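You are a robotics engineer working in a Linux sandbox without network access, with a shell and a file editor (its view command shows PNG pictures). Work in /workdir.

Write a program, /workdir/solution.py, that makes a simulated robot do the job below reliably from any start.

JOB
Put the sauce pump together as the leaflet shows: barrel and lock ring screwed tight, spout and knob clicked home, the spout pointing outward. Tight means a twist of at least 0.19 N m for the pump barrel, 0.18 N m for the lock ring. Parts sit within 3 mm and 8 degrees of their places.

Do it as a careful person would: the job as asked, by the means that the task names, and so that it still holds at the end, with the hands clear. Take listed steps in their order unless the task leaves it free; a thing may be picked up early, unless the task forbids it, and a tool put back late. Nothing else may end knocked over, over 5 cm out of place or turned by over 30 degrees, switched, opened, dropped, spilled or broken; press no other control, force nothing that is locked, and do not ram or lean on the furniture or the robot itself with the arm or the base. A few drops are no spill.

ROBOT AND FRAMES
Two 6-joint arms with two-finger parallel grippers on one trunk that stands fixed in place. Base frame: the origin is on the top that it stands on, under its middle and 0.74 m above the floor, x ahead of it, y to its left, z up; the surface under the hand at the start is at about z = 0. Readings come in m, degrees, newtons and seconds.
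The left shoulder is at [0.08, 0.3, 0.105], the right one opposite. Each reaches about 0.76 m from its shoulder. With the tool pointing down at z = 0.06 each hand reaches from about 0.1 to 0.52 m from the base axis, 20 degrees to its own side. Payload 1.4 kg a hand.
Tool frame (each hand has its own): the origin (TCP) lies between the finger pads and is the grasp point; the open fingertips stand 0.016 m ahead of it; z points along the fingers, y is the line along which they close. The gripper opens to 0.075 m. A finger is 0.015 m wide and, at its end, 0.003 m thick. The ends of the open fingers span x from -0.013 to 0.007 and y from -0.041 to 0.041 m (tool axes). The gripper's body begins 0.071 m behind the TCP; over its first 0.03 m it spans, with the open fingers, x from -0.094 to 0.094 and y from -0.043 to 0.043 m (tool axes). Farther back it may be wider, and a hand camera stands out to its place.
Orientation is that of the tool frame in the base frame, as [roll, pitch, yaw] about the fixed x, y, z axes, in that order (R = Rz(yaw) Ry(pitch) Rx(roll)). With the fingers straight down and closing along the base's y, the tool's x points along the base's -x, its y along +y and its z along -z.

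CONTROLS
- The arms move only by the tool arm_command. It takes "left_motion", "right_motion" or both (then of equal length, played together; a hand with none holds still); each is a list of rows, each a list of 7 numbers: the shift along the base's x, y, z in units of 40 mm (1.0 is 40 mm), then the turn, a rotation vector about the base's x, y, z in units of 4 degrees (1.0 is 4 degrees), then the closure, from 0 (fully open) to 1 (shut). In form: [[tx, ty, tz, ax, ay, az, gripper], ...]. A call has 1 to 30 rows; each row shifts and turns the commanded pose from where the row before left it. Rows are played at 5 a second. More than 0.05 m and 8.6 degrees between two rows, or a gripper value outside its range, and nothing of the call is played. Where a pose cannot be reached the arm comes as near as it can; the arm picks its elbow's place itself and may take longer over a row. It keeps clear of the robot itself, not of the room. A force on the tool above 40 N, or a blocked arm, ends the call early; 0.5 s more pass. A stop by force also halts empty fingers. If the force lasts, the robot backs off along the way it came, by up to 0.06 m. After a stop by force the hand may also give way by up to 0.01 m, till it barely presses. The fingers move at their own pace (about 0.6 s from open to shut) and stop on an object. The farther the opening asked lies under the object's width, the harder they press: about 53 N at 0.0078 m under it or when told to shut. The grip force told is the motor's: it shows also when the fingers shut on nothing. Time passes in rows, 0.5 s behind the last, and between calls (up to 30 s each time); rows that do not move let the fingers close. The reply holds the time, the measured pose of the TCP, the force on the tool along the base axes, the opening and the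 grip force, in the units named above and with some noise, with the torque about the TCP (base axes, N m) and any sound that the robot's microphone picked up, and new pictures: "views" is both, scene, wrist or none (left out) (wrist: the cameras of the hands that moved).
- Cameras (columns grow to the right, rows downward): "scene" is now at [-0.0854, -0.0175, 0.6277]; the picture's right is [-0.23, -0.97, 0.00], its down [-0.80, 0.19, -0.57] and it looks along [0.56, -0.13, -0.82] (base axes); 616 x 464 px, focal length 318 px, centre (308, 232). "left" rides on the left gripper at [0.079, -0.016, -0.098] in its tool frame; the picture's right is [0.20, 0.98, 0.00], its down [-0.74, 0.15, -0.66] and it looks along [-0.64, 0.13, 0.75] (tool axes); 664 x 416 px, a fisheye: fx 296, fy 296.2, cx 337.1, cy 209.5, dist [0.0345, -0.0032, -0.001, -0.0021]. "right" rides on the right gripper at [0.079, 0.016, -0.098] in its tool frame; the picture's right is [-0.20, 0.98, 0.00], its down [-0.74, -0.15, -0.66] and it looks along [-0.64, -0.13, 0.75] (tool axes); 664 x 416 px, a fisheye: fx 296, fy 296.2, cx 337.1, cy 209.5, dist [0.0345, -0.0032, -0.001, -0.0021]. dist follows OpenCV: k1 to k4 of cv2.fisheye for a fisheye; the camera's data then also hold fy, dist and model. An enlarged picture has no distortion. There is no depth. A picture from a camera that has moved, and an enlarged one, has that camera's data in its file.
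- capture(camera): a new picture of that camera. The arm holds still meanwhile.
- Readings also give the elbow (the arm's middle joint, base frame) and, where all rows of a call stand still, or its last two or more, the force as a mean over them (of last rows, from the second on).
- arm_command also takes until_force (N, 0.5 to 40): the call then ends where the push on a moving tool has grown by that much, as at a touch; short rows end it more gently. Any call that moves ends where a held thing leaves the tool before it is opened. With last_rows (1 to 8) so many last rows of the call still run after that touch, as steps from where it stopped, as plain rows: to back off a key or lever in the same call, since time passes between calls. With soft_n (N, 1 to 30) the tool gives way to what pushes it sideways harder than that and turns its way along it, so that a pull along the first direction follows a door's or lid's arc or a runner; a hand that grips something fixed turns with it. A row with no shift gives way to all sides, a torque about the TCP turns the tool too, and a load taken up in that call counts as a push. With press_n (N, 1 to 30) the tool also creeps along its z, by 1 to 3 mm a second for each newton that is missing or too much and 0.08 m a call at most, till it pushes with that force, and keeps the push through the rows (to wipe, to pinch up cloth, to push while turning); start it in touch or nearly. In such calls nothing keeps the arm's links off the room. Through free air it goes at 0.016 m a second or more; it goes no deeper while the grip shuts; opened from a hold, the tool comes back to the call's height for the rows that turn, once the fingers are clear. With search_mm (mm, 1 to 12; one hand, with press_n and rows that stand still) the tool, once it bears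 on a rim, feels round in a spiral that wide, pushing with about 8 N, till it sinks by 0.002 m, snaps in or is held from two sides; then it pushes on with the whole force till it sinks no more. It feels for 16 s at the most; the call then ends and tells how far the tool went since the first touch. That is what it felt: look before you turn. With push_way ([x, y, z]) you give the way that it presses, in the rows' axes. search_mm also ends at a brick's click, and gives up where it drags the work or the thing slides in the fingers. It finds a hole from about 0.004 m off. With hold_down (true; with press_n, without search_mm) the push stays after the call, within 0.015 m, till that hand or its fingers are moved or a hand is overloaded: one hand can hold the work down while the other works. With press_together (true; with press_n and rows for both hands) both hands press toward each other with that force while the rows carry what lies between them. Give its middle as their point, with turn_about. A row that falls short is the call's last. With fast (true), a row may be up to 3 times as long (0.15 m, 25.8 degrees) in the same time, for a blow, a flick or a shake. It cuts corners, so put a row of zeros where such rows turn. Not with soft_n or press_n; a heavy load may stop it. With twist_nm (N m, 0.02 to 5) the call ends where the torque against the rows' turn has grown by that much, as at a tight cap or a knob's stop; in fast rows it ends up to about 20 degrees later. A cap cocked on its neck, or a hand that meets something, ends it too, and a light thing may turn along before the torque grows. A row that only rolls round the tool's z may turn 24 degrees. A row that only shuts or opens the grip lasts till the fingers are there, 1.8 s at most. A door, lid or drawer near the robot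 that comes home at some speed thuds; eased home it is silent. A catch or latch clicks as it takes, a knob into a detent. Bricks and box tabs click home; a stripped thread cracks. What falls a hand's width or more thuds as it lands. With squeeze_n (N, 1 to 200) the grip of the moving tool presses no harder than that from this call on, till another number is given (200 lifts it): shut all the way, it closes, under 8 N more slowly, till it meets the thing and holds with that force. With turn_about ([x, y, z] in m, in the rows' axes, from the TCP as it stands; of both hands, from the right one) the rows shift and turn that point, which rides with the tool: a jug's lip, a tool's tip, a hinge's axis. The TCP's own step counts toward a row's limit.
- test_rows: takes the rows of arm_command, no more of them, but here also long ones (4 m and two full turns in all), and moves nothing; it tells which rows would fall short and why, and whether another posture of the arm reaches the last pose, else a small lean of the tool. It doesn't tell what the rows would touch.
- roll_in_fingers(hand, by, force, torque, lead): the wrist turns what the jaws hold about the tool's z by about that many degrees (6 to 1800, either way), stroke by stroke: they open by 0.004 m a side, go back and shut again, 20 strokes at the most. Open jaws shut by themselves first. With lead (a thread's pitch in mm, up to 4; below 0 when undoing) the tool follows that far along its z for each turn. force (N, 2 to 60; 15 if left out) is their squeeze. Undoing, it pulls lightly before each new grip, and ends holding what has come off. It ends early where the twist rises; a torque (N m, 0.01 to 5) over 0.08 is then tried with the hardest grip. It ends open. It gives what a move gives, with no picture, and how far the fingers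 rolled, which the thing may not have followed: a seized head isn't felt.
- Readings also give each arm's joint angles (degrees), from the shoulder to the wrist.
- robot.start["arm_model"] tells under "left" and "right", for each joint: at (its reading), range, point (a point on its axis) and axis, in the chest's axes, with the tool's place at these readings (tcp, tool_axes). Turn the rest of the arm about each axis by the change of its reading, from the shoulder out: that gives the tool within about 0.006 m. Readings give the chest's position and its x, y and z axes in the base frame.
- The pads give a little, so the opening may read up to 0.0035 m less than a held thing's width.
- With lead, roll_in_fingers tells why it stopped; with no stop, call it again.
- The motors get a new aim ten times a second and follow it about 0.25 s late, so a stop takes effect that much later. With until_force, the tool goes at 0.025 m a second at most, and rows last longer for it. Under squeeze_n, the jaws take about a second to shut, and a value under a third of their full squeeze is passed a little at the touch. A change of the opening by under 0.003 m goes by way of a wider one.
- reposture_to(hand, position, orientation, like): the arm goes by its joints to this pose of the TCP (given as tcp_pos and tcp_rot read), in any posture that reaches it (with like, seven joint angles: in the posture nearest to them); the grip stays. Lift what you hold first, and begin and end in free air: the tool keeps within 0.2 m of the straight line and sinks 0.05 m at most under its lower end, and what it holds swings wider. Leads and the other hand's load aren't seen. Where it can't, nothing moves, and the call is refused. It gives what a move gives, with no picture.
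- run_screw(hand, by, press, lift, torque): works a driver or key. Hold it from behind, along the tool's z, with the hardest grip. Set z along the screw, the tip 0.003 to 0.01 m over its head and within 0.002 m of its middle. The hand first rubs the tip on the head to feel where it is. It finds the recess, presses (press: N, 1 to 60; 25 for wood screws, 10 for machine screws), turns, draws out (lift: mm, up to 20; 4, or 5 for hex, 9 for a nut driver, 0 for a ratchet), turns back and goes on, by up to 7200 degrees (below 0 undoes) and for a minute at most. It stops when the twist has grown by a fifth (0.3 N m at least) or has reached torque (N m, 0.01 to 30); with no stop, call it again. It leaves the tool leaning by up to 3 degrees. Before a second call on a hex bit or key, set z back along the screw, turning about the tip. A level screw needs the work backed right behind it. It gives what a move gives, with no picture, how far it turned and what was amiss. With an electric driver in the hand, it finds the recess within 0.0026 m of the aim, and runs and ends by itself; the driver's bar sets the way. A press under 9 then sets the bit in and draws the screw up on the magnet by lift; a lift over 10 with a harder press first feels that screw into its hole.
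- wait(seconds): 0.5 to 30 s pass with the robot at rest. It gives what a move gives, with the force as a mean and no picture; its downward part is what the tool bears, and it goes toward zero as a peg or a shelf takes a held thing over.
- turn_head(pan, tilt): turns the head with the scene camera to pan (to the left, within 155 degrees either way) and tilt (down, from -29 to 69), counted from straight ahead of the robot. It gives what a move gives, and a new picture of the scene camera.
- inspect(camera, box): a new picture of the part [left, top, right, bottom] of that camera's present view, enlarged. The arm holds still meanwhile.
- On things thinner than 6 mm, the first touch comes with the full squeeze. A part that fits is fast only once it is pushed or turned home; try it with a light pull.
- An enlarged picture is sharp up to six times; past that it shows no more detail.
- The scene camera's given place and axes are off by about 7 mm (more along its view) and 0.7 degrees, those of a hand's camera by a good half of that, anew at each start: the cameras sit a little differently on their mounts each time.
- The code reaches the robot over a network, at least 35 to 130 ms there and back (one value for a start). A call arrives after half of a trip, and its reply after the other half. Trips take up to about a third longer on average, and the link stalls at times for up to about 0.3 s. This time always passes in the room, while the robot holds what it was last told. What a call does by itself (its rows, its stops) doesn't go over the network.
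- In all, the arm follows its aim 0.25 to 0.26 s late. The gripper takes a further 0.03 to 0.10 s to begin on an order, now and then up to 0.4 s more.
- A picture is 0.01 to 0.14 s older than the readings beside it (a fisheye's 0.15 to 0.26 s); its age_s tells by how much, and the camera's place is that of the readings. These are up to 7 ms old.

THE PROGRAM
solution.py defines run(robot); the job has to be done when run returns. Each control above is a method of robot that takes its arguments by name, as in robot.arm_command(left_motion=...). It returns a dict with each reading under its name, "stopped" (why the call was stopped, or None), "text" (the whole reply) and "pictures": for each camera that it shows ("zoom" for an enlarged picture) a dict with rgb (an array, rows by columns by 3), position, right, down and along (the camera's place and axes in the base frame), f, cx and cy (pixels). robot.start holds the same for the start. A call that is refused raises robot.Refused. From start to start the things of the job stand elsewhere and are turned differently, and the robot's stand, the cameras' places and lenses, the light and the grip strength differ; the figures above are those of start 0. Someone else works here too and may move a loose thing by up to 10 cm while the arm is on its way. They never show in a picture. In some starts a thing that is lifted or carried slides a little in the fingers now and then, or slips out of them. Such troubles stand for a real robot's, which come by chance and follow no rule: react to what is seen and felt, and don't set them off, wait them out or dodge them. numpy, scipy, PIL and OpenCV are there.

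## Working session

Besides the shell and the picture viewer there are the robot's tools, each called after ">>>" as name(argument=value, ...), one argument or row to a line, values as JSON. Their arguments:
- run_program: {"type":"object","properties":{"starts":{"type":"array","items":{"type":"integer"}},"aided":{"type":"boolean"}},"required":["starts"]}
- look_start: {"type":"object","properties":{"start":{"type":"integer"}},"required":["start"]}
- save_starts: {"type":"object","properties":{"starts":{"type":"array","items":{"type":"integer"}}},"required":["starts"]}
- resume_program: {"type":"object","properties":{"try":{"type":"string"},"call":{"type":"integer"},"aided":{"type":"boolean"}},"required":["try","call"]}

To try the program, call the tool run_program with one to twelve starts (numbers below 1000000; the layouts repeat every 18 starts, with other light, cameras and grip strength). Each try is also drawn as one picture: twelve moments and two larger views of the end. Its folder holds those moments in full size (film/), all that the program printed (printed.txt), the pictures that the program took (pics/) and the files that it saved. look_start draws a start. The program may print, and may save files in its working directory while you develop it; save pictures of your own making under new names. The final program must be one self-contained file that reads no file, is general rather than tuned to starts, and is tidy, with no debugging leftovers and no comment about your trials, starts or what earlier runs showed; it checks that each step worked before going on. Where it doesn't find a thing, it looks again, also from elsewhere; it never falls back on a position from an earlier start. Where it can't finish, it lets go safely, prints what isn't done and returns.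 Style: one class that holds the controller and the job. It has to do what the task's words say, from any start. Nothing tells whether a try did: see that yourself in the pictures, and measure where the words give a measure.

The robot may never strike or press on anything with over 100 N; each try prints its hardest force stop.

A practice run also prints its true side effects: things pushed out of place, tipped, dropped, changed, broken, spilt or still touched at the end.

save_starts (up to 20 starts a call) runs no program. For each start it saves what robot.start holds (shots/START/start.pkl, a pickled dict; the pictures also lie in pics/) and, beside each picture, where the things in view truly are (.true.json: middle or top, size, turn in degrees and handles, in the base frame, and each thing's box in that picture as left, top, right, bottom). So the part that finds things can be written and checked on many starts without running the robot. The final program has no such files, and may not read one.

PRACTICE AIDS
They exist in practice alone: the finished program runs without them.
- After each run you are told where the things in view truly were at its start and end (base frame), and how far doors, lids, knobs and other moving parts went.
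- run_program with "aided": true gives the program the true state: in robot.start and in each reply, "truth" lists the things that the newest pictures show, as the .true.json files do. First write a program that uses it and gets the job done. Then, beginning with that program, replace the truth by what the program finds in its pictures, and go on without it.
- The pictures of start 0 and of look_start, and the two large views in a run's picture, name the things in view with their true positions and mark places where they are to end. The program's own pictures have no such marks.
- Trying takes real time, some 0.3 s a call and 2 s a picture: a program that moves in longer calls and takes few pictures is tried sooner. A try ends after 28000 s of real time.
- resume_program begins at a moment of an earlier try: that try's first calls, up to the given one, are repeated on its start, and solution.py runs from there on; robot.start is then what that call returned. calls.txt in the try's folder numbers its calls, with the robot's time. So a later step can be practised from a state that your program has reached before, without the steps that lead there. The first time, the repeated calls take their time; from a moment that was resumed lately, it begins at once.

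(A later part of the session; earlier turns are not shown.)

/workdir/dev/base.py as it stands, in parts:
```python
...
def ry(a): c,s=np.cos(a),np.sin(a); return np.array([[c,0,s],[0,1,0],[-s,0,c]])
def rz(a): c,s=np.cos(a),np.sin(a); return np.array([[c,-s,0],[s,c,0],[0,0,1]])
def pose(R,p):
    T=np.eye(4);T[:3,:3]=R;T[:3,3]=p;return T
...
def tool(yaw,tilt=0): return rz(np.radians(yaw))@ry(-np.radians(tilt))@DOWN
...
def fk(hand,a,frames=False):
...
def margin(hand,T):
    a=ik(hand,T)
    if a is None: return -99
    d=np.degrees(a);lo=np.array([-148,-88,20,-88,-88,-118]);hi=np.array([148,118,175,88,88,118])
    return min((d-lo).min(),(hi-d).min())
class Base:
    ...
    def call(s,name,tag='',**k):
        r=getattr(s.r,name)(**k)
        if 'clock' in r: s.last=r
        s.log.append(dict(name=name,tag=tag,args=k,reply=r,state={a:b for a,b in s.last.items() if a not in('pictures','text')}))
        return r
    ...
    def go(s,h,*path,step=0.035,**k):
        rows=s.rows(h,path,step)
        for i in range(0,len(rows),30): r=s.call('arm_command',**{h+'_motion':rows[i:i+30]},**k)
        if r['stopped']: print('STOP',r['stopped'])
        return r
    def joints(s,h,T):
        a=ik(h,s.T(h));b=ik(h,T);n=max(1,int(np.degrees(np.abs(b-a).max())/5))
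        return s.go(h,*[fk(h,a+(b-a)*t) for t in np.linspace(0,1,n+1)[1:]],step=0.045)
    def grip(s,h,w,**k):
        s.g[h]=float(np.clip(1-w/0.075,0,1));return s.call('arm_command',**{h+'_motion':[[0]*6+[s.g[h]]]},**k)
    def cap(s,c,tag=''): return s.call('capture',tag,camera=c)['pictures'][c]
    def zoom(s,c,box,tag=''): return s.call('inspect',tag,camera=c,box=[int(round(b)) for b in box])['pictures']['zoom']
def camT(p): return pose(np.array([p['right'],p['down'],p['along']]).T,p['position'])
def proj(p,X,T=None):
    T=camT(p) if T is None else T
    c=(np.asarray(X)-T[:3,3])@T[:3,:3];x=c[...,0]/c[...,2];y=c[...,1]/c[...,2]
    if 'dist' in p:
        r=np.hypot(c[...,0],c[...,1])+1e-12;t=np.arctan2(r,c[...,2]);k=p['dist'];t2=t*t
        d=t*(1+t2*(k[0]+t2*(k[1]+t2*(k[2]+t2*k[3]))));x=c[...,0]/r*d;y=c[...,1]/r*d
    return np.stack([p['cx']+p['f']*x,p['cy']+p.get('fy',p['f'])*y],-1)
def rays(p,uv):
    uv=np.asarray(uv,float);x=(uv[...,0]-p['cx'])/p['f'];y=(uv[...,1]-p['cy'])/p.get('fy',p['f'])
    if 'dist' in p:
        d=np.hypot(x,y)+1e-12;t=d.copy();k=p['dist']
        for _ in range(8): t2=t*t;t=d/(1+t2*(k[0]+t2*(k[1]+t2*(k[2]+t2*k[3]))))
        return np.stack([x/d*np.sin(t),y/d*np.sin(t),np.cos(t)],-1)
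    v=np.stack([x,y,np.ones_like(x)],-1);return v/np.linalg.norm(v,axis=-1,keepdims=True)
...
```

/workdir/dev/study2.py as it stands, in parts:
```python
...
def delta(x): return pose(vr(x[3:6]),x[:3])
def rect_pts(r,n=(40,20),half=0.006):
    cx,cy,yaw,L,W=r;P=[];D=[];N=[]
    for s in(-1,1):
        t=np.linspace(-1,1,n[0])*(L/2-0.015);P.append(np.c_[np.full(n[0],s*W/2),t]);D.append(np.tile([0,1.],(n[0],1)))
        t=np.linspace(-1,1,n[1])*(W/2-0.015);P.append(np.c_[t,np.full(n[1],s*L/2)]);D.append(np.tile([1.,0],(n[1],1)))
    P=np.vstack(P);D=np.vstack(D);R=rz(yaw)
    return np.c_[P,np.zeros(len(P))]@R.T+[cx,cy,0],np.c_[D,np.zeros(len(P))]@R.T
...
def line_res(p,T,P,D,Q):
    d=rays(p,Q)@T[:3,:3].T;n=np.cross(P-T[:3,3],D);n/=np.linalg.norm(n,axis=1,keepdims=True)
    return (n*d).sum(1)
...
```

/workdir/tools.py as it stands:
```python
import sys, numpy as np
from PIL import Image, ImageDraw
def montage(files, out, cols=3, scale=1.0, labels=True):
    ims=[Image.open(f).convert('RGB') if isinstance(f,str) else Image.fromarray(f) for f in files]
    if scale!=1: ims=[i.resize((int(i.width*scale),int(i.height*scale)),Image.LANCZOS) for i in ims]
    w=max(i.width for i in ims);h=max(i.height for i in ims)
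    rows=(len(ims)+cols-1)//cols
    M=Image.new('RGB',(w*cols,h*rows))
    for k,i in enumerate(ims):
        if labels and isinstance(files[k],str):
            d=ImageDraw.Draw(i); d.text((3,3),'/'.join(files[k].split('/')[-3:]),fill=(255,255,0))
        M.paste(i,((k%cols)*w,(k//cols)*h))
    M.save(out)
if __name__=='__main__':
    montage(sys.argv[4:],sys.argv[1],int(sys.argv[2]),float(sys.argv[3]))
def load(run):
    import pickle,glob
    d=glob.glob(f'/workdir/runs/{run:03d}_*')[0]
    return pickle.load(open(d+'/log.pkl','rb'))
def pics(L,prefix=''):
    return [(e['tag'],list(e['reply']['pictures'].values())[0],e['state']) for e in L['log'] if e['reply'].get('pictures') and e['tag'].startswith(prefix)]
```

View /workdir/tmp/a.png

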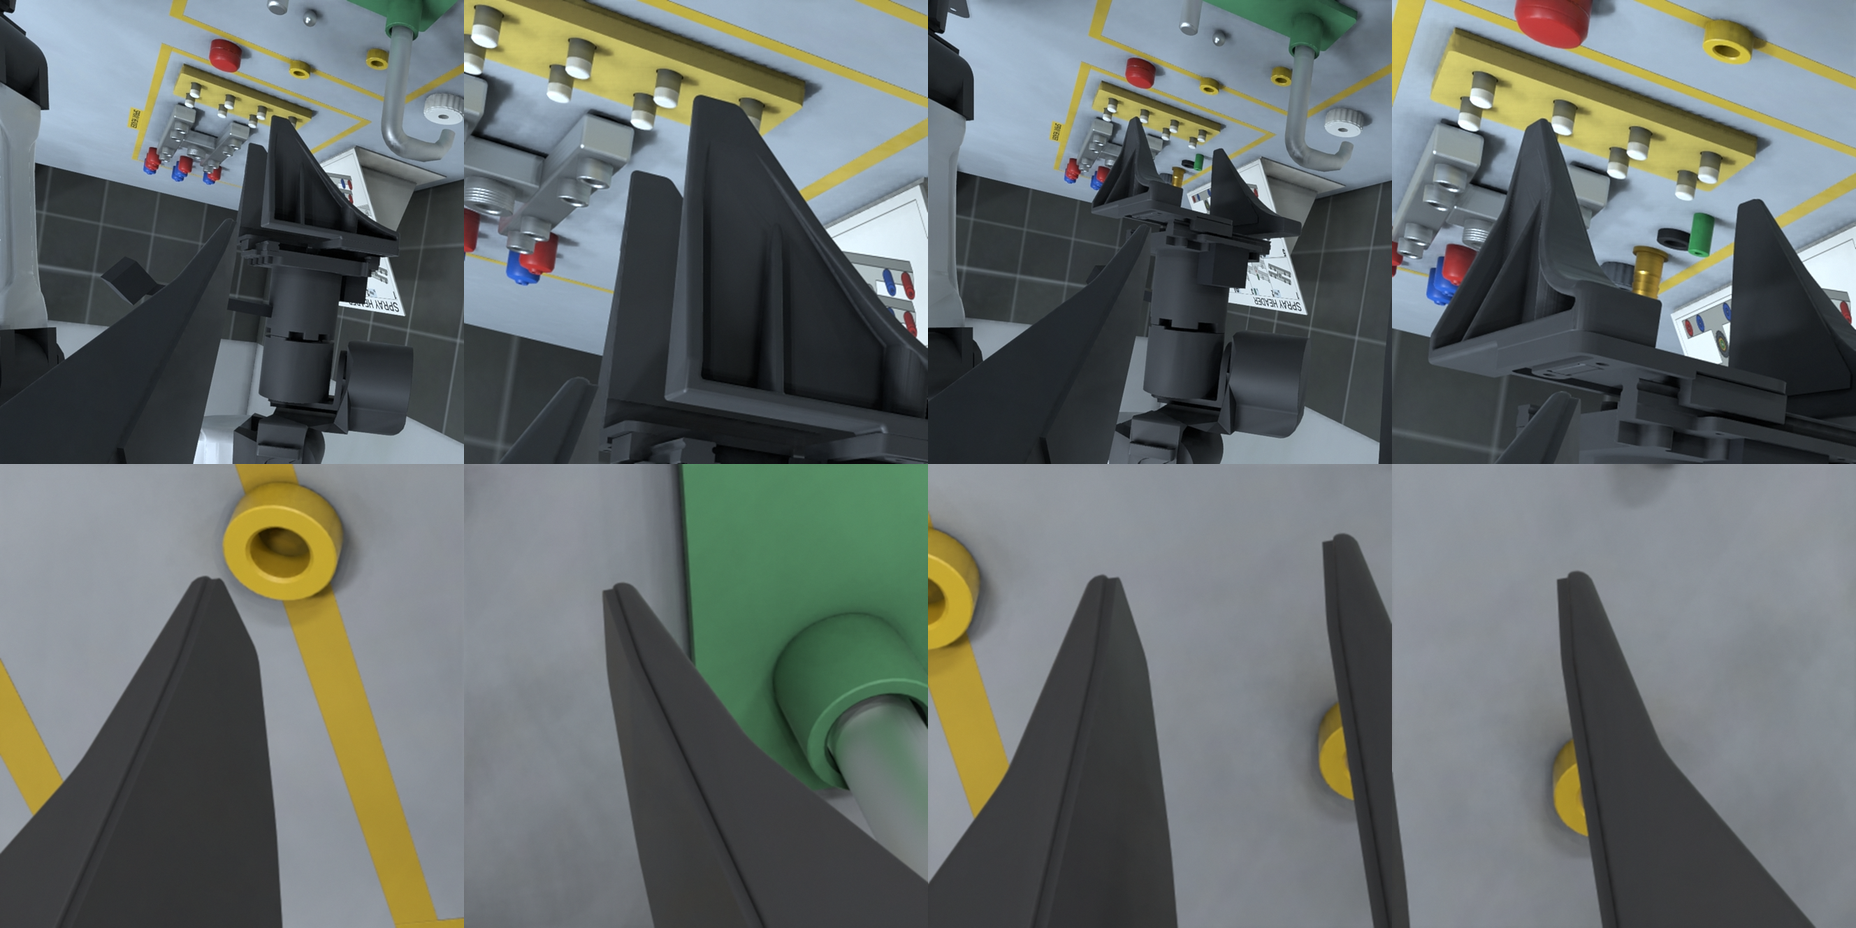

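```bash
cd /workdir; df -h . | tail -1; cat > dev/study4.py <<'EOF'
import sys;sys.path[:0]=['/workdir','/workdir/dev']
from study2 import *
E,r,out=pickle.load(open('tmp/cal4.pkl','rb'))
P,D=rect_pts(r)
AX=[2,1,1,1,0,2]
def grav(h,a):
    T,F=fk(h,a,True);pts=[(1,(F[1][:3,3]+F[2][:3,3])/2,1.2),(2,(F[2][:3,3]+F[3][:3,3])/2,1.0),(3,F[4][:3,3],0.45),(5,(F[5]@[0.01,0,0.07,1])[:3],1.0)]
    return np.array([sum(np.cross(c-F[j][:3,3],[0,0,-9.8*m])@F[j][:3,AX[j]] for k,c,m in pts if k>=j) for j in range(6)])
for h in SIDE:
    O=[o for o in out if o[0]==h]
    Cs=[inv(o[1])@camT(o[2]) for o in O];C0=pose(Rot.from_matrix([c[:3,:3] for c in Cs]).mean().as_matrix(),np.mean([c[:3,3] for c in Cs],0))
    def J(s):
        q=s[h+'_joint angles'];k=-SIDE[h];return np.radians([k*q[0],q[1],q[3],q[4],k*(q[5]-90),k*q[6]])
    src={'tcp':[ik(h,o[1]) for o in O],'cam':[ik(h,camT(o[2])@inv(C0)) for o in O],'joints':[J(o[7]) for o in O]}
    for k in ('tcp','cam'):
        d=np.array([(inv(fk(h,a))@fk(h,b)) for a,b in zip(src['joints'],src[k])]);print(k,'vs joints',d[:,:3,3].mean(0)*1e3,d[:,:3,3].std(0)*1e3,np.degrees(rv(d[:,:3,:3])).std(0))
    for sn,A in src.items():
      G=[grav(h,a) for a in A];dirs=[np.sign(A[k]-A[k-1]) for k in range(len(A))]
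      for name,use in [('base',range(24)),('+play',range(30)),('all',range(36))]:
        use=list(use)
        def cam(z,k):
            x=np.zeros(36);x[use]=z
            return delta(x[18:24])@fk(h,A[k]+x[:6]+x[12:18]*G[k]+x[24:30]*dirs[k]+x[30:36]*(A[k]-np.mean(A,0)))@C0@delta(x[6:12])
        sd=np.r_[[0.05]*6,[0.005]*3,[0.01]*3,[0.01]*6,[0.015]*3,[0.02]*3,[0.01]*6,[0.02]*6][use]
        res=lambda z:np.concatenate([line_res(o[2],cam(z,k),P[o[5]],D[o[5]],o[6])*296 for k,o in enumerate(O)]+[z/sd*0.6])
        o=least_squares(res,np.zeros(len(use)),loss='soft_l1',f_scale=0.5,x_scale=1e-3);x=np.zeros(36);x[use]=o.x
        with np.printoptions(precision=2): print(h,sn,name,'rms',o.fun[:-len(use)].std().round(2),*(['off',np.degrees(x[:6]),'cam',x[6:9]*1e3,np.degrees(x[9:12]),'\n      sag',np.degrees(x[12:18]),'base',x[18:21]*1e3,np.degrees(x[21:24]),'play',np.degrees(x[24:30])] if name=='+play' and sn=='joints' else []))
L=load(6);Z=pics(L,'G')[4:]
for (t,p,s),w,sg in zip(Z,(.0751,.0751,.0198,.0198),(-1,1,-1,1)):
    Tt=pose(Rot.from_euler('xyz',s['right_tcp_rot'],degrees=True).as_matrix(),s['right_tcp_pos']);C=inv(Tt)@camT(p)
    m=(p['rgb'].mean(-1)<85)&(np.ptp(p['rgb'],axis=-1)<15);n,lab=cv2.connectedComponents(m.astype(np.uint8));m=lab==lab[450,380 if sg>0 else 270]
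    c=max(cv2.findContours(m.astype(np.uint8),cv2.RETR_EXTERNAL,cv2.CHAIN_APPROX_NONE)[0],key=len);c=cv2.approxPolyDP(c,1.5,True)[:,0]+0.5
    d=rays(p,c)@C[:3,:3].T;o=C[:3,3]
    A=o+d*((0.007-o[0])/d[:,0])[:,None];B=o+d*((sg*w/2-o[1])/d[:,1])[:,None]
    print(w,sg,'front(y,z)',[(round((a[1]*sg-w/2)*1e3,1),round(a[2]*1e3,1)) for a in A.tolist()]);print('    pad(x,z)',[(round(b[0]*1e3,1),round(b[2]*1e3,1)) for b in B.tolist()])
EOF
python3 dev/study4.py
```

```text
/dev/vda        252G  1.7G   80G   2% /
tcp vs joints [ 0.0597 -0.063  -0.0052] [0.2123 0.2225 0.1801] [0.0504 0.0653 0.0472]
cam vs joints [ 0.0578 -0.0638 -0.0045] [0.5964 0.2861 0.2084] [0.0625 0.0675 0.0329]
left tcp base rms 0.35
left tcp +play rms 0.32
left tcp all rms 0.3
left cam base rms 0.33
left cam +play rms 0.3
left cam all rms 0.28
left joints base rms 0.43
left joints +play rms 0.4 off [-0.06 -0.37  1.08 -1.44  0.41 -1.02] cam [-0.82 -0.48  4.93] [0.1  0.05 0.02] 
      sag [ 0.    0.09 -0.07  0.84  1.51  4.61] base [-1.65  1.48  1.86] [ 0.05 -0.96  0.05] play [-0.04 -0.08 -0.03  0.    0.   -0.  ]
left joints all rms 0.38
tcp vs joints [ 0.0531 -0.0062 -0.0549] [0.2202 0.1807 0.2061] [0.0539 0.0533 0.0364]
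cam vs joints [ 0.0559 -0.0071 -0.0568] [0.5954 0.6072 0.2249] [0.0451 0.0811 0.0352]
right tcp base rms 0.33
right tcp +play rms 0.31
right tcp all rms 0.26
right cam base rms 0.38
right cam +play rms 0.34
right cam all rms 0.28
right joints base rms 0.49
right joints +play rms 0.41 off [-0.43  0.97  0.12  2.51 -1.48 -2.97] cam [ 2.8   0.18 -9.4 ] [ 0.05 -0.1  -0.35] 
      sag [0.   0.04 0.07 0.33 1.52 0.55] base [13.94 -2.08 -3.99] [ 0.24 -1.43  0.21] play [-0.06 -0.07  0.01  0.03  0.03 -0.04]
right joints all rms 0.36
0.0751 -1 front(y,z) [(-0.8, 10.3), (0.1, 10.4), (1.0, 11.1), (2.0, 10.5), (6.3, -12.9), (7.2, -15.7), (10.3, -22.6), (7.6, -30.4), (-15.1, -34.1), (-12.7, -23.8), (-7.5, -3.8), (-6.4, -0.8), (-1.4, 9.5)]
    pad(x,z) [(5.9, 12.0), (7.1, 10.3), (8.3, 9.1), (9.6, 6.6), (14.6, -21.9), (15.6, -25.5), (18.7, -34.8), (16.0, -38.8), (-21.6, -8.9), (-15.7, -0.6), (-4.8, 11.6), (-2.8, 12.4), (5.0, 12.4)]
0.0751 1 front(y,z) [(4.9, 31.3), (-0.9, -0.4), (-1.1, -0.6), (-3.1, 10.4), (-3.9, 11.3), (-4.4, 11.2), (-4.9, 10.5), (-5.6, 10.5), (-5.7, 10.3), (-7.3, -0.2), (-7.8, -3.7), (-9.3, -22.8), (-9.8, -31.6), (7.1, -34.9), (8.4, -31.0), (4.6, -21.7), (4.7, -21.4), (5.5, -21.4), (6.4, -21.1), (6.6, -19.9), (6.4, -19.3), (6.3, -19.7), (6.4, -20.5), (6.2, -20.6), (5.5, -20.2), (4.4, -20.3), (3.9, -20.2), (1.8, -15.1), (1.1, -12.8), (-0.6, -3.3), (-0.6, -2.1), (0.2, 2.0), (0.3, 2.7), (5.6, 31.0)]
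    pad(x,z) [(20.1, 7.8), (3.9, 3.7), (3.4, 4.3), (-4.6, 27.9), (-8.5, 34.8), (-11.1, 38.6), (-13.5, 41.3), (-17.7, 47.7), (-18.3, 48.3), (-28.9, 48.5), (-32.1, 47.3), (-46.0, 32.2), (-51.2, 21.7), (24.5, -50.1), (26.9, -49.4), (19.4, -34.8), (19.7, -34.8), (21.4, -36.7), (23.2, -38.3), (23.5, -37.8), (23.2, -37.0), (23.0, -37.0), (23.1, -37.7), (22.7, -37.4), (21.4, -35.7), (18.9, -33.1), (17.9, -31.8), (12.5, -21.4), (10.3, -16.7), (4.9, -0.5), (4.8, 0.8), (7.7, 1.0), (7.9, 1.5), (21.6, 4.9)]
0.0198 -1 front(y,z) [(1.7, 9.9), (2.6, 10.1), (3.2, 10.8), (3.9, 10.7), (4.3, 9.9), (8.7, -13.6), (9.5, -15.9), (13.2, -24.3), (12.5, -28.5), (-5.2, -31.7), (-4.2, -22.6), (-1.7, -3.8), (-1.1, -0.9)]
    pad(x,z) [(11.5, 3.2), (13.8, -0.1), (15.1, -1.5), (16.6, -3.8), (17.5, -5.9), (25.4, -35.1), (26.7, -38.2), (31.7, -49.5), (30.8, -51.4), (-11.7, -14.6), (-7.5, -7.4), (1.8, 3.0), (3.6, 3.6)]
0.0198 1 front(y,z) [(-3.3, 10.0), (-3.4, 8.1), (-3.4, -2.2), (-3.0, -10.5), (-3.0, -11.3), (-3.1, -11.4), (-2.9, -11.4), (-2.9, -11.6), (-2.6, -14.9), (-2.6, -17.7), (-2.3, -21.7), (-2.3, -23.0), (-2.1, -25.4), (-1.9, -30.9), (11.4, -33.4), (4.6, -17.0), (3.6, -14.4), (3.2, -12.3), (-0.5, 9.2), (-0.8, 9.9), (-1.4, 10.6), (-2.1, 10.7), (-2.6, 9.9)]
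    pad(x,z) [(34.3, -31.0), (35.0, -33.1), (35.2, -39.6), (32.6, -41.6), (32.8, -42.3), (33.4, -43.1), (32.5, -42.0), (32.0, -41.6), (30.7, -42.2), (30.3, -43.6), (28.4, -44.3), (28.8, -45.7), (27.4, -45.9), (25.6, -48.2), (140.5, -152.6), (-473.9, 522.5), (-150.3, 167.8), (-98.3, 112.9), (13.5, -0.5), (16.3, -4.1), (22.2, -12.2), (27.2, -19.8), (30.6, -25.5)]
```

```bash
cd /workdir
mkdir -p src; cat > src/10_geometry.py <<'EOF'
"""Puts the sauce pump together.

The program first calibrates the scene camera and both arms on the tape frame of the bench. It
finds the parts by fitting their known shapes to the edges in enlarged pictures, and it measures
every part again in the hand before it fits it. Lengths are in m, angles in radians unless named.
"""
from collections import namedtuple
from itertools import product

import cv2
import numpy as np
from scipy.optimize import least_squares
from scipy.spatial.transform import Rotation

MM = 0.001
DEG = np.pi / 180
UP = np.array([0.0, 0.0, 1.0])


# ---------------------------------------------------------------- poses

def rot_x(a):
    return np.array([[1, 0, 0], [0, np.cos(a), -np.sin(a)], [0, np.sin(a), np.cos(a)]])


def rot_y(a):
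    return np.array([[np.cos(a), 0, np.sin(a)], [0, 1, 0], [-np.sin(a), 0, np.cos(a)]])


def rot_z(a):
    return np.array([[np.cos(a), -np.sin(a), 0], [np.sin(a), np.cos(a), 0], [0, 0, 1]])


def rotation(vector):
    return Rotation.from_rotvec(vector).as_matrix()


def rotation_vector(R):
    return Rotation.from_matrix(R).as_rotvec()


def pose(R=np.eye(3), p=(0, 0, 0)):
    T = np.eye(4)
    T[:3, :3], T[:3, 3] = R, p
    return T


def inverse(T):
    return pose(T[:3, :3].T, -T[:3, :3].T @ T[:3, 3])


def apply(T, points):
    return np.asarray(points) @ T[:3, :3].T + T[:3, 3]


def nudge(x):
    """The pose of a shift x[:3] and a rotation vector x[3:]."""
    return pose(rotation(x[3:6]), x[:3])


def shifted(T, shift):
    return pose(T[:3, :3], T[:3, 3] + shift)


def standing(x, y, z=0.0, yaw=0.0):
    return pose(rot_z(yaw), (x, y, z))


def heading(T):
    return np.arctan2(T[1, 0], T[0, 0])


def lean(T):
    return np.arccos(np.clip(T[2, 2], -1, 1))


def wrapped(angle):
    return (angle + np.pi) % (2 * np.pi) - np.pi


def norm(v):
    return np.linalg.norm(v, axis=-1)


def unit(v):
    return v / (norm(v)[..., None] + 1e-12)


def tool_axes(yaw, tilt=0.0):
    """Fingers down, the camera looking toward yaw, the fingers leaning that way by tilt."""
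    return rot_z(yaw) @ rot_y(-tilt) @ np.diag([-1.0, 1.0, -1.0])


# ---------------------------------------------------------------- arms

SIDE = {"left": 1, "right": -1}
UPPER_ARM, FOREARM, WRIST_LINK = 0.264, np.array([-0.06, 0.0, 0.245]), 0.074
WRIST = np.array([-0.044, 0.0, -0.1663])
JOINT_LOW = np.array([-140, -85, 22, -88, -88, -118]) * DEG
JOINT_HIGH = np.array([140, 115, 165, 88, 88, 118]) * DEG
FULL_OPENING = 0.075


def shoulder(hand):
    return np.array([0.06, 0.3 * SIDE[hand], 0.105])


def link_frames(hand, q):
    """The frames of the six joints and of the tool."""
    steps = ((rot_z(q[0]), shoulder(hand)), (rot_y(q[1]), (0.02, 0, 0)), (rot_y(q[2]), (0, 0, UPPER_ARM)),
             (rot_y(q[3]), FOREARM), (rot_x(q[4]), (0, 0, WRIST_LINK)), (rot_z(q[5]), (0, 0, 0)),
             (np.eye(3), -WRIST))
    frames = [np.eye(4)]
    for R, p in steps:
        frames.append(frames[-1] @ pose(R, p))
    return frames[1:]


def joint_angles(hand, T):
    """The elbow-up joint angles for a tool pose; a pose out of range gives a stretched arm."""
    wrist = apply(T, WRIST) - shoulder(hand)
    swing = np.arctan2(wrist[1], wrist[0])
    R = rot_z(-swing) @ T[:3, :3]
    bend = -np.arcsin(np.clip(R[1, 2], -1, 1))
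    pitch = np.arctan2(R[0, 2], R[2, 2]) % (2 * np.pi)
    roll = heading(rot_x(-bend) @ rot_y(-pitch) @ R)
    out = np.hypot(wrist[0], wrist[1]) - 0.02 - WRIST_LINK * np.sin(pitch)
    up = wrist[2] - WRIST_LINK * np.cos(pitch)
    fore = norm(FOREARM)
    fold = np.arccos(np.clip((out ** 2 + up ** 2 - UPPER_ARM ** 2 - fore ** 2) / (2 * UPPER_ARM * fore), -1, 1))
    lift = np.arctan2(out, up) - np.arctan2(fore * np.sin(fold), UPPER_ARM + fore * np.cos(fold))
    elbow = fold + np.arctan2(-FOREARM[0], FOREARM[2])
    return np.array([swing, lift, elbow, pitch - lift - elbow, bend, roll])


def gravity_load(hand, q):
    """Roughly the torque of the arm's own weight on each joint."""
    frames = link_frames(hand, q)
    at = [F[:3, 3] for F in frames]
    masses = ((1, (at[1] + at[2]) / 2, 1.2), (2, (at[2] + at[3]) / 2, 1.0), (3, at[4], 0.45),
              (5, apply(frames[5], (0.01, 0, 0.07)), 1.0))
    load = np.zeros(6)
    for joint, axis in enumerate((2, 1, 1, 1, 0, 2)):
        arm = sum(mass * (centre - at[joint]) for link, centre, mass in masses if link >= joint)
        load[joint] = 9.8 * (arm[0] * frames[joint][1, axis] - arm[1] * frames[joint][0, axis])
    return load


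def nominal_mount(hand):
    """The hand camera's pose in the tool frame, as drawn."""
    s = SIDE[hand]
    axes = np.array([[0.203 * s, 0.979, 0.0], [-0.737, 0.153 * s, -0.658], [-0.644, 0.133 * s, 0.753]]).T
    return pose(Rotation.from_matrix(axes).as_matrix(), (0.0787, -0.0163 * s, -0.0976))


# ---------------------------------------------------------------- pictures

def project(picture, points, camera=None):
    """Pixel places of points; the pixel in row 0, column 0 spans from 0 to 1."""
    camera = picture["pose"] if camera is None else camera
    c = (np.asarray(points) - camera[:3, 3]) @ camera[:3, :3]
    if "dist" in picture:
        off = np.hypot(c[..., 0], c[..., 1]) + 1e-12
        angle = np.arctan2(off, c[..., 2])
        scale = angle * np.polyval([*picture["dist"][::-1], 1], angle ** 2) / off
    else:
        scale = 1 / np.maximum(c[..., 2], 1e-6)
    focal = (picture["f"], picture.get("fy", picture["f"]))
    return c[..., :2] * scale[..., None] * focal + (picture["cx"], picture["cy"])


def sight_lines(picture, pixels):
    """Unit rays through pixels, in the camera's frame."""
    xy = (np.asarray(pixels, float) - (picture["cx"], picture["cy"])) / (picture["f"], picture.get("fy", picture["f"]))
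    if "dist" not in picture:
        return unit(np.concatenate([xy, np.ones_like(xy[..., :1])], -1))
    off = angle = norm(xy)[..., None] + 1e-12
    for _ in range(8):
        angle = off / np.polyval([*picture["dist"][::-1], 1], angle ** 2)
    return np.concatenate([xy / off * np.sin(angle), np.cos(angle)], -1)


def on_plane(picture, pixels, z=0.0):
    camera = picture["pose"]
    rays = sight_lines(picture, pixels) @ camera[:3, :3].T
    return camera[:3, 3] + rays * ((z - camera[2, 3]) / rays[..., 2:])


def sample(image, pixels):
    """A float image's values at pixel places of any shape; NaN outside it."""
    flat = np.clip(pixels.reshape(-1, 2) - 0.5, -10, 5000).astype(np.float32)
    block = np.vstack([flat, np.zeros((1000 - len(flat) % 1000, 2), np.float32)]).reshape(-1, 1000, 2)
    values = cv2.remap(image, block, None, cv2.INTER_LINEAR, borderValue=(np.nan,) * 4)
    return values.reshape(-1, *image.shape[2:])[:len(flat)].reshape(pixels.shape[:-1] + image.shape[2:])


def blurred(image, sigma):
    return cv2.GaussianBlur(image, (0, 0), sigma)


def yellowness(rgb):
    return (np.minimum(rgb[..., 0], 1.25 * rgb[..., 1]) - rgb[..., 2]) / (rgb.mean(-1) + 15)


def off_line(camera, points, tangents, rays):
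    """The angle by which each ray of the camera misses its line."""
    across = unit(np.cross(points - camera[:3, 3], tangents))
    return (across * (rays @ camera[:3, :3].T)).sum(-1)


def robust_fit(residuals, start, scale=0.4):
    return least_squares(residuals, start, loss="soft_l1", f_scale=scale, x_scale=1e-3, max_nfev=25, ftol=1e-5)
EOF
cat > dev/harness.py <<'EOF'
"""dev only: logs calls (without pixels) so that runs can be studied offline"""
import pickle, json, glob, numpy as np
class Logged:
    def __init__(s,robot,first=0):
        s._r=robot;s.start=robot.start;s.Refused=robot.Refused;s.log=[];s.n=first;s.tag='';s.extra={}
    def __getattr__(s,name):
        f=getattr(s._r,name)
        def g(**k):
            s.n+=1
            r=f(**k)
            e={a:b for a,b in r.items() if a!='pictures'}
            e['pictures']={c:{a:b for a,b in p.items() if a!='rgb'} for c,p in r.get('pictures',{}).items()}
            s.log.append(dict(n=s.n,name=name,args=k,tag=s.tag,reply=e))
            return r
        return g
    def save(s):
        pickle.dump(dict(log=s.log,extra=s.extra,start={a:b for a,b in s.start.items() if a!='pictures'}),open('log.pkl','wb'))
def rundir(run): return glob.glob(f'/workdir/runs/{run:03d}_*')[0]
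def load(run):
    L=pickle.load(open(rundir(run)+'/log.pkl','rb'));L['dir']=rundir(run);state=L['start']
    for e in L['log']:
        if 'clock' in e['reply']: state=e['reply']
        e['state']=state
    return L
def picture(L,e):
    from PIL import Image
    (c,p),=e['reply']['pictures'].items();p=dict(p)
    p['rgb']=np.array(Image.open(f"{L['dir']}/pics/{e['n']:03d}_{c}.png").convert('RGB')).astype(np.float32)
    return p
def pictures(L,prefix=''):
    return [(e,picture(L,e)) for e in L['log'] if e['reply']['pictures'] and e['tag'].startswith(prefix)]
EOF
cat > solution.py <<'EOF'
import sys; sys.path.insert(0,'/workdir/dev')
from base import *
from harness import Logged
def run(robot):
    robot=Logged(robot);b=Base(robot)
    park={h:fk(h,np.radians([SIDE[h]*85,-10,85,80,0,0])) for h in SIDE}
    for h in SIDE:
        T=b.T(h); b.go(h,pose(tool(0,20),T[:3,3]+[-0.03,0,0.09])); b.joints(h,park[h])
    robot.tag='scene';r=b.call('turn_head',pan=0,tilt=60);p=r['pictures']['scene']
    robot.tag='tile'
    w,hh=616*p['f']/1200,464*p['f']/1200
    for v in (-0.37,-0.05,0.27,0.52):
        for u in (-0.69,-0.23,0.23,0.69):
            if v>0.3 and abs(u)>0.5 or v<-0.3 and abs(u)>0.6 and 0: continue
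            c=np.array([308+u*p['f'],232+v*p['f']])
            b.zoom('scene',[c[0]-w/2,c[1]-hh/2,c[0]+w/2,c[1]+hh/2])
    for t in r['truth']:
        if t['name'] in('jet strainer','strainer block') or 'leaflet' in t['name'] or 'divider' in t['name']: continue
        c=np.array(t['centre']);s=np.array(t['size']);a=max(s[:2])/2+0.02
        uv=proj(p,[c+[i*a,j*a,k*(s[2]/2+0.005)] for i in(-1,1) for j in(-1,1) for k in(-1,1)]);m=uv.mean(0)
        half=np.maximum(np.ptp(uv,axis=0)/2,[616/12,464/12]);robot.tag='S '+t['name']
        b.zoom('scene',np.clip([*(m-half),*(m+half)],0,[616,464,616,464]))
    for h in ('right','left'):
        s=SIDE[h]
        b.joints(h,pose(tool(0,20),[0.3,0.3*s,0.22]))
        for r_,az,roll,tl,z in [(.2,10,0,15,.17),(.2,25,60,0,.165),(.3,25,70,15,.18),(.33,20,100,25,.22),(.2,50,-50,5,.17),(.32,50,0,15,.18),(.4,45,60,25,.19),(.33,70,-60,10,.17),(.36,65,-95,25,.2),(.27,65,0,30,.24),(.13,45,-20,10,.165),(.17,0,35,25,.2)]:
            az*=-s;roll*=-s
            T=pose(rz(np.radians(az))@ry(-np.radians(tl))@tool(roll),[0.06+r_*np.cos(np.radians(az)),0.3*s+r_*np.sin(np.radians(az)),z])
            if margin(h,T)<1: print('skip',r_,az,margin(h,T));continue
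            b.joints(h,T);b.call('arm_command',**{h+'_motion':[[0]*7]})
            robot.tag='cal '+h;p=b.cap(h)
        for w in (0.075,0.03):
            b.grip(h,w);b.call('arm_command',**{h+'_motion':[[0]*6+[b.g[h]]]});T=b.T(h)
            robot.tag='tips '+h;uv=proj(p,[(T@[0,k*w/2,0.005,1])[:3] for k in(-1,1)]);m=uv.mean(0)
            b.zoom(h,[m[0]-110,m[1]-80,m[0]+110,m[1]+140])
        b.grip(h,0.075)
        b.joints(h,pose(tool(0,20),[0.3,0.3*s,0.22]));b.joints(h,park[h])
    robot.save()
EOF
```

```text
(no output)
```

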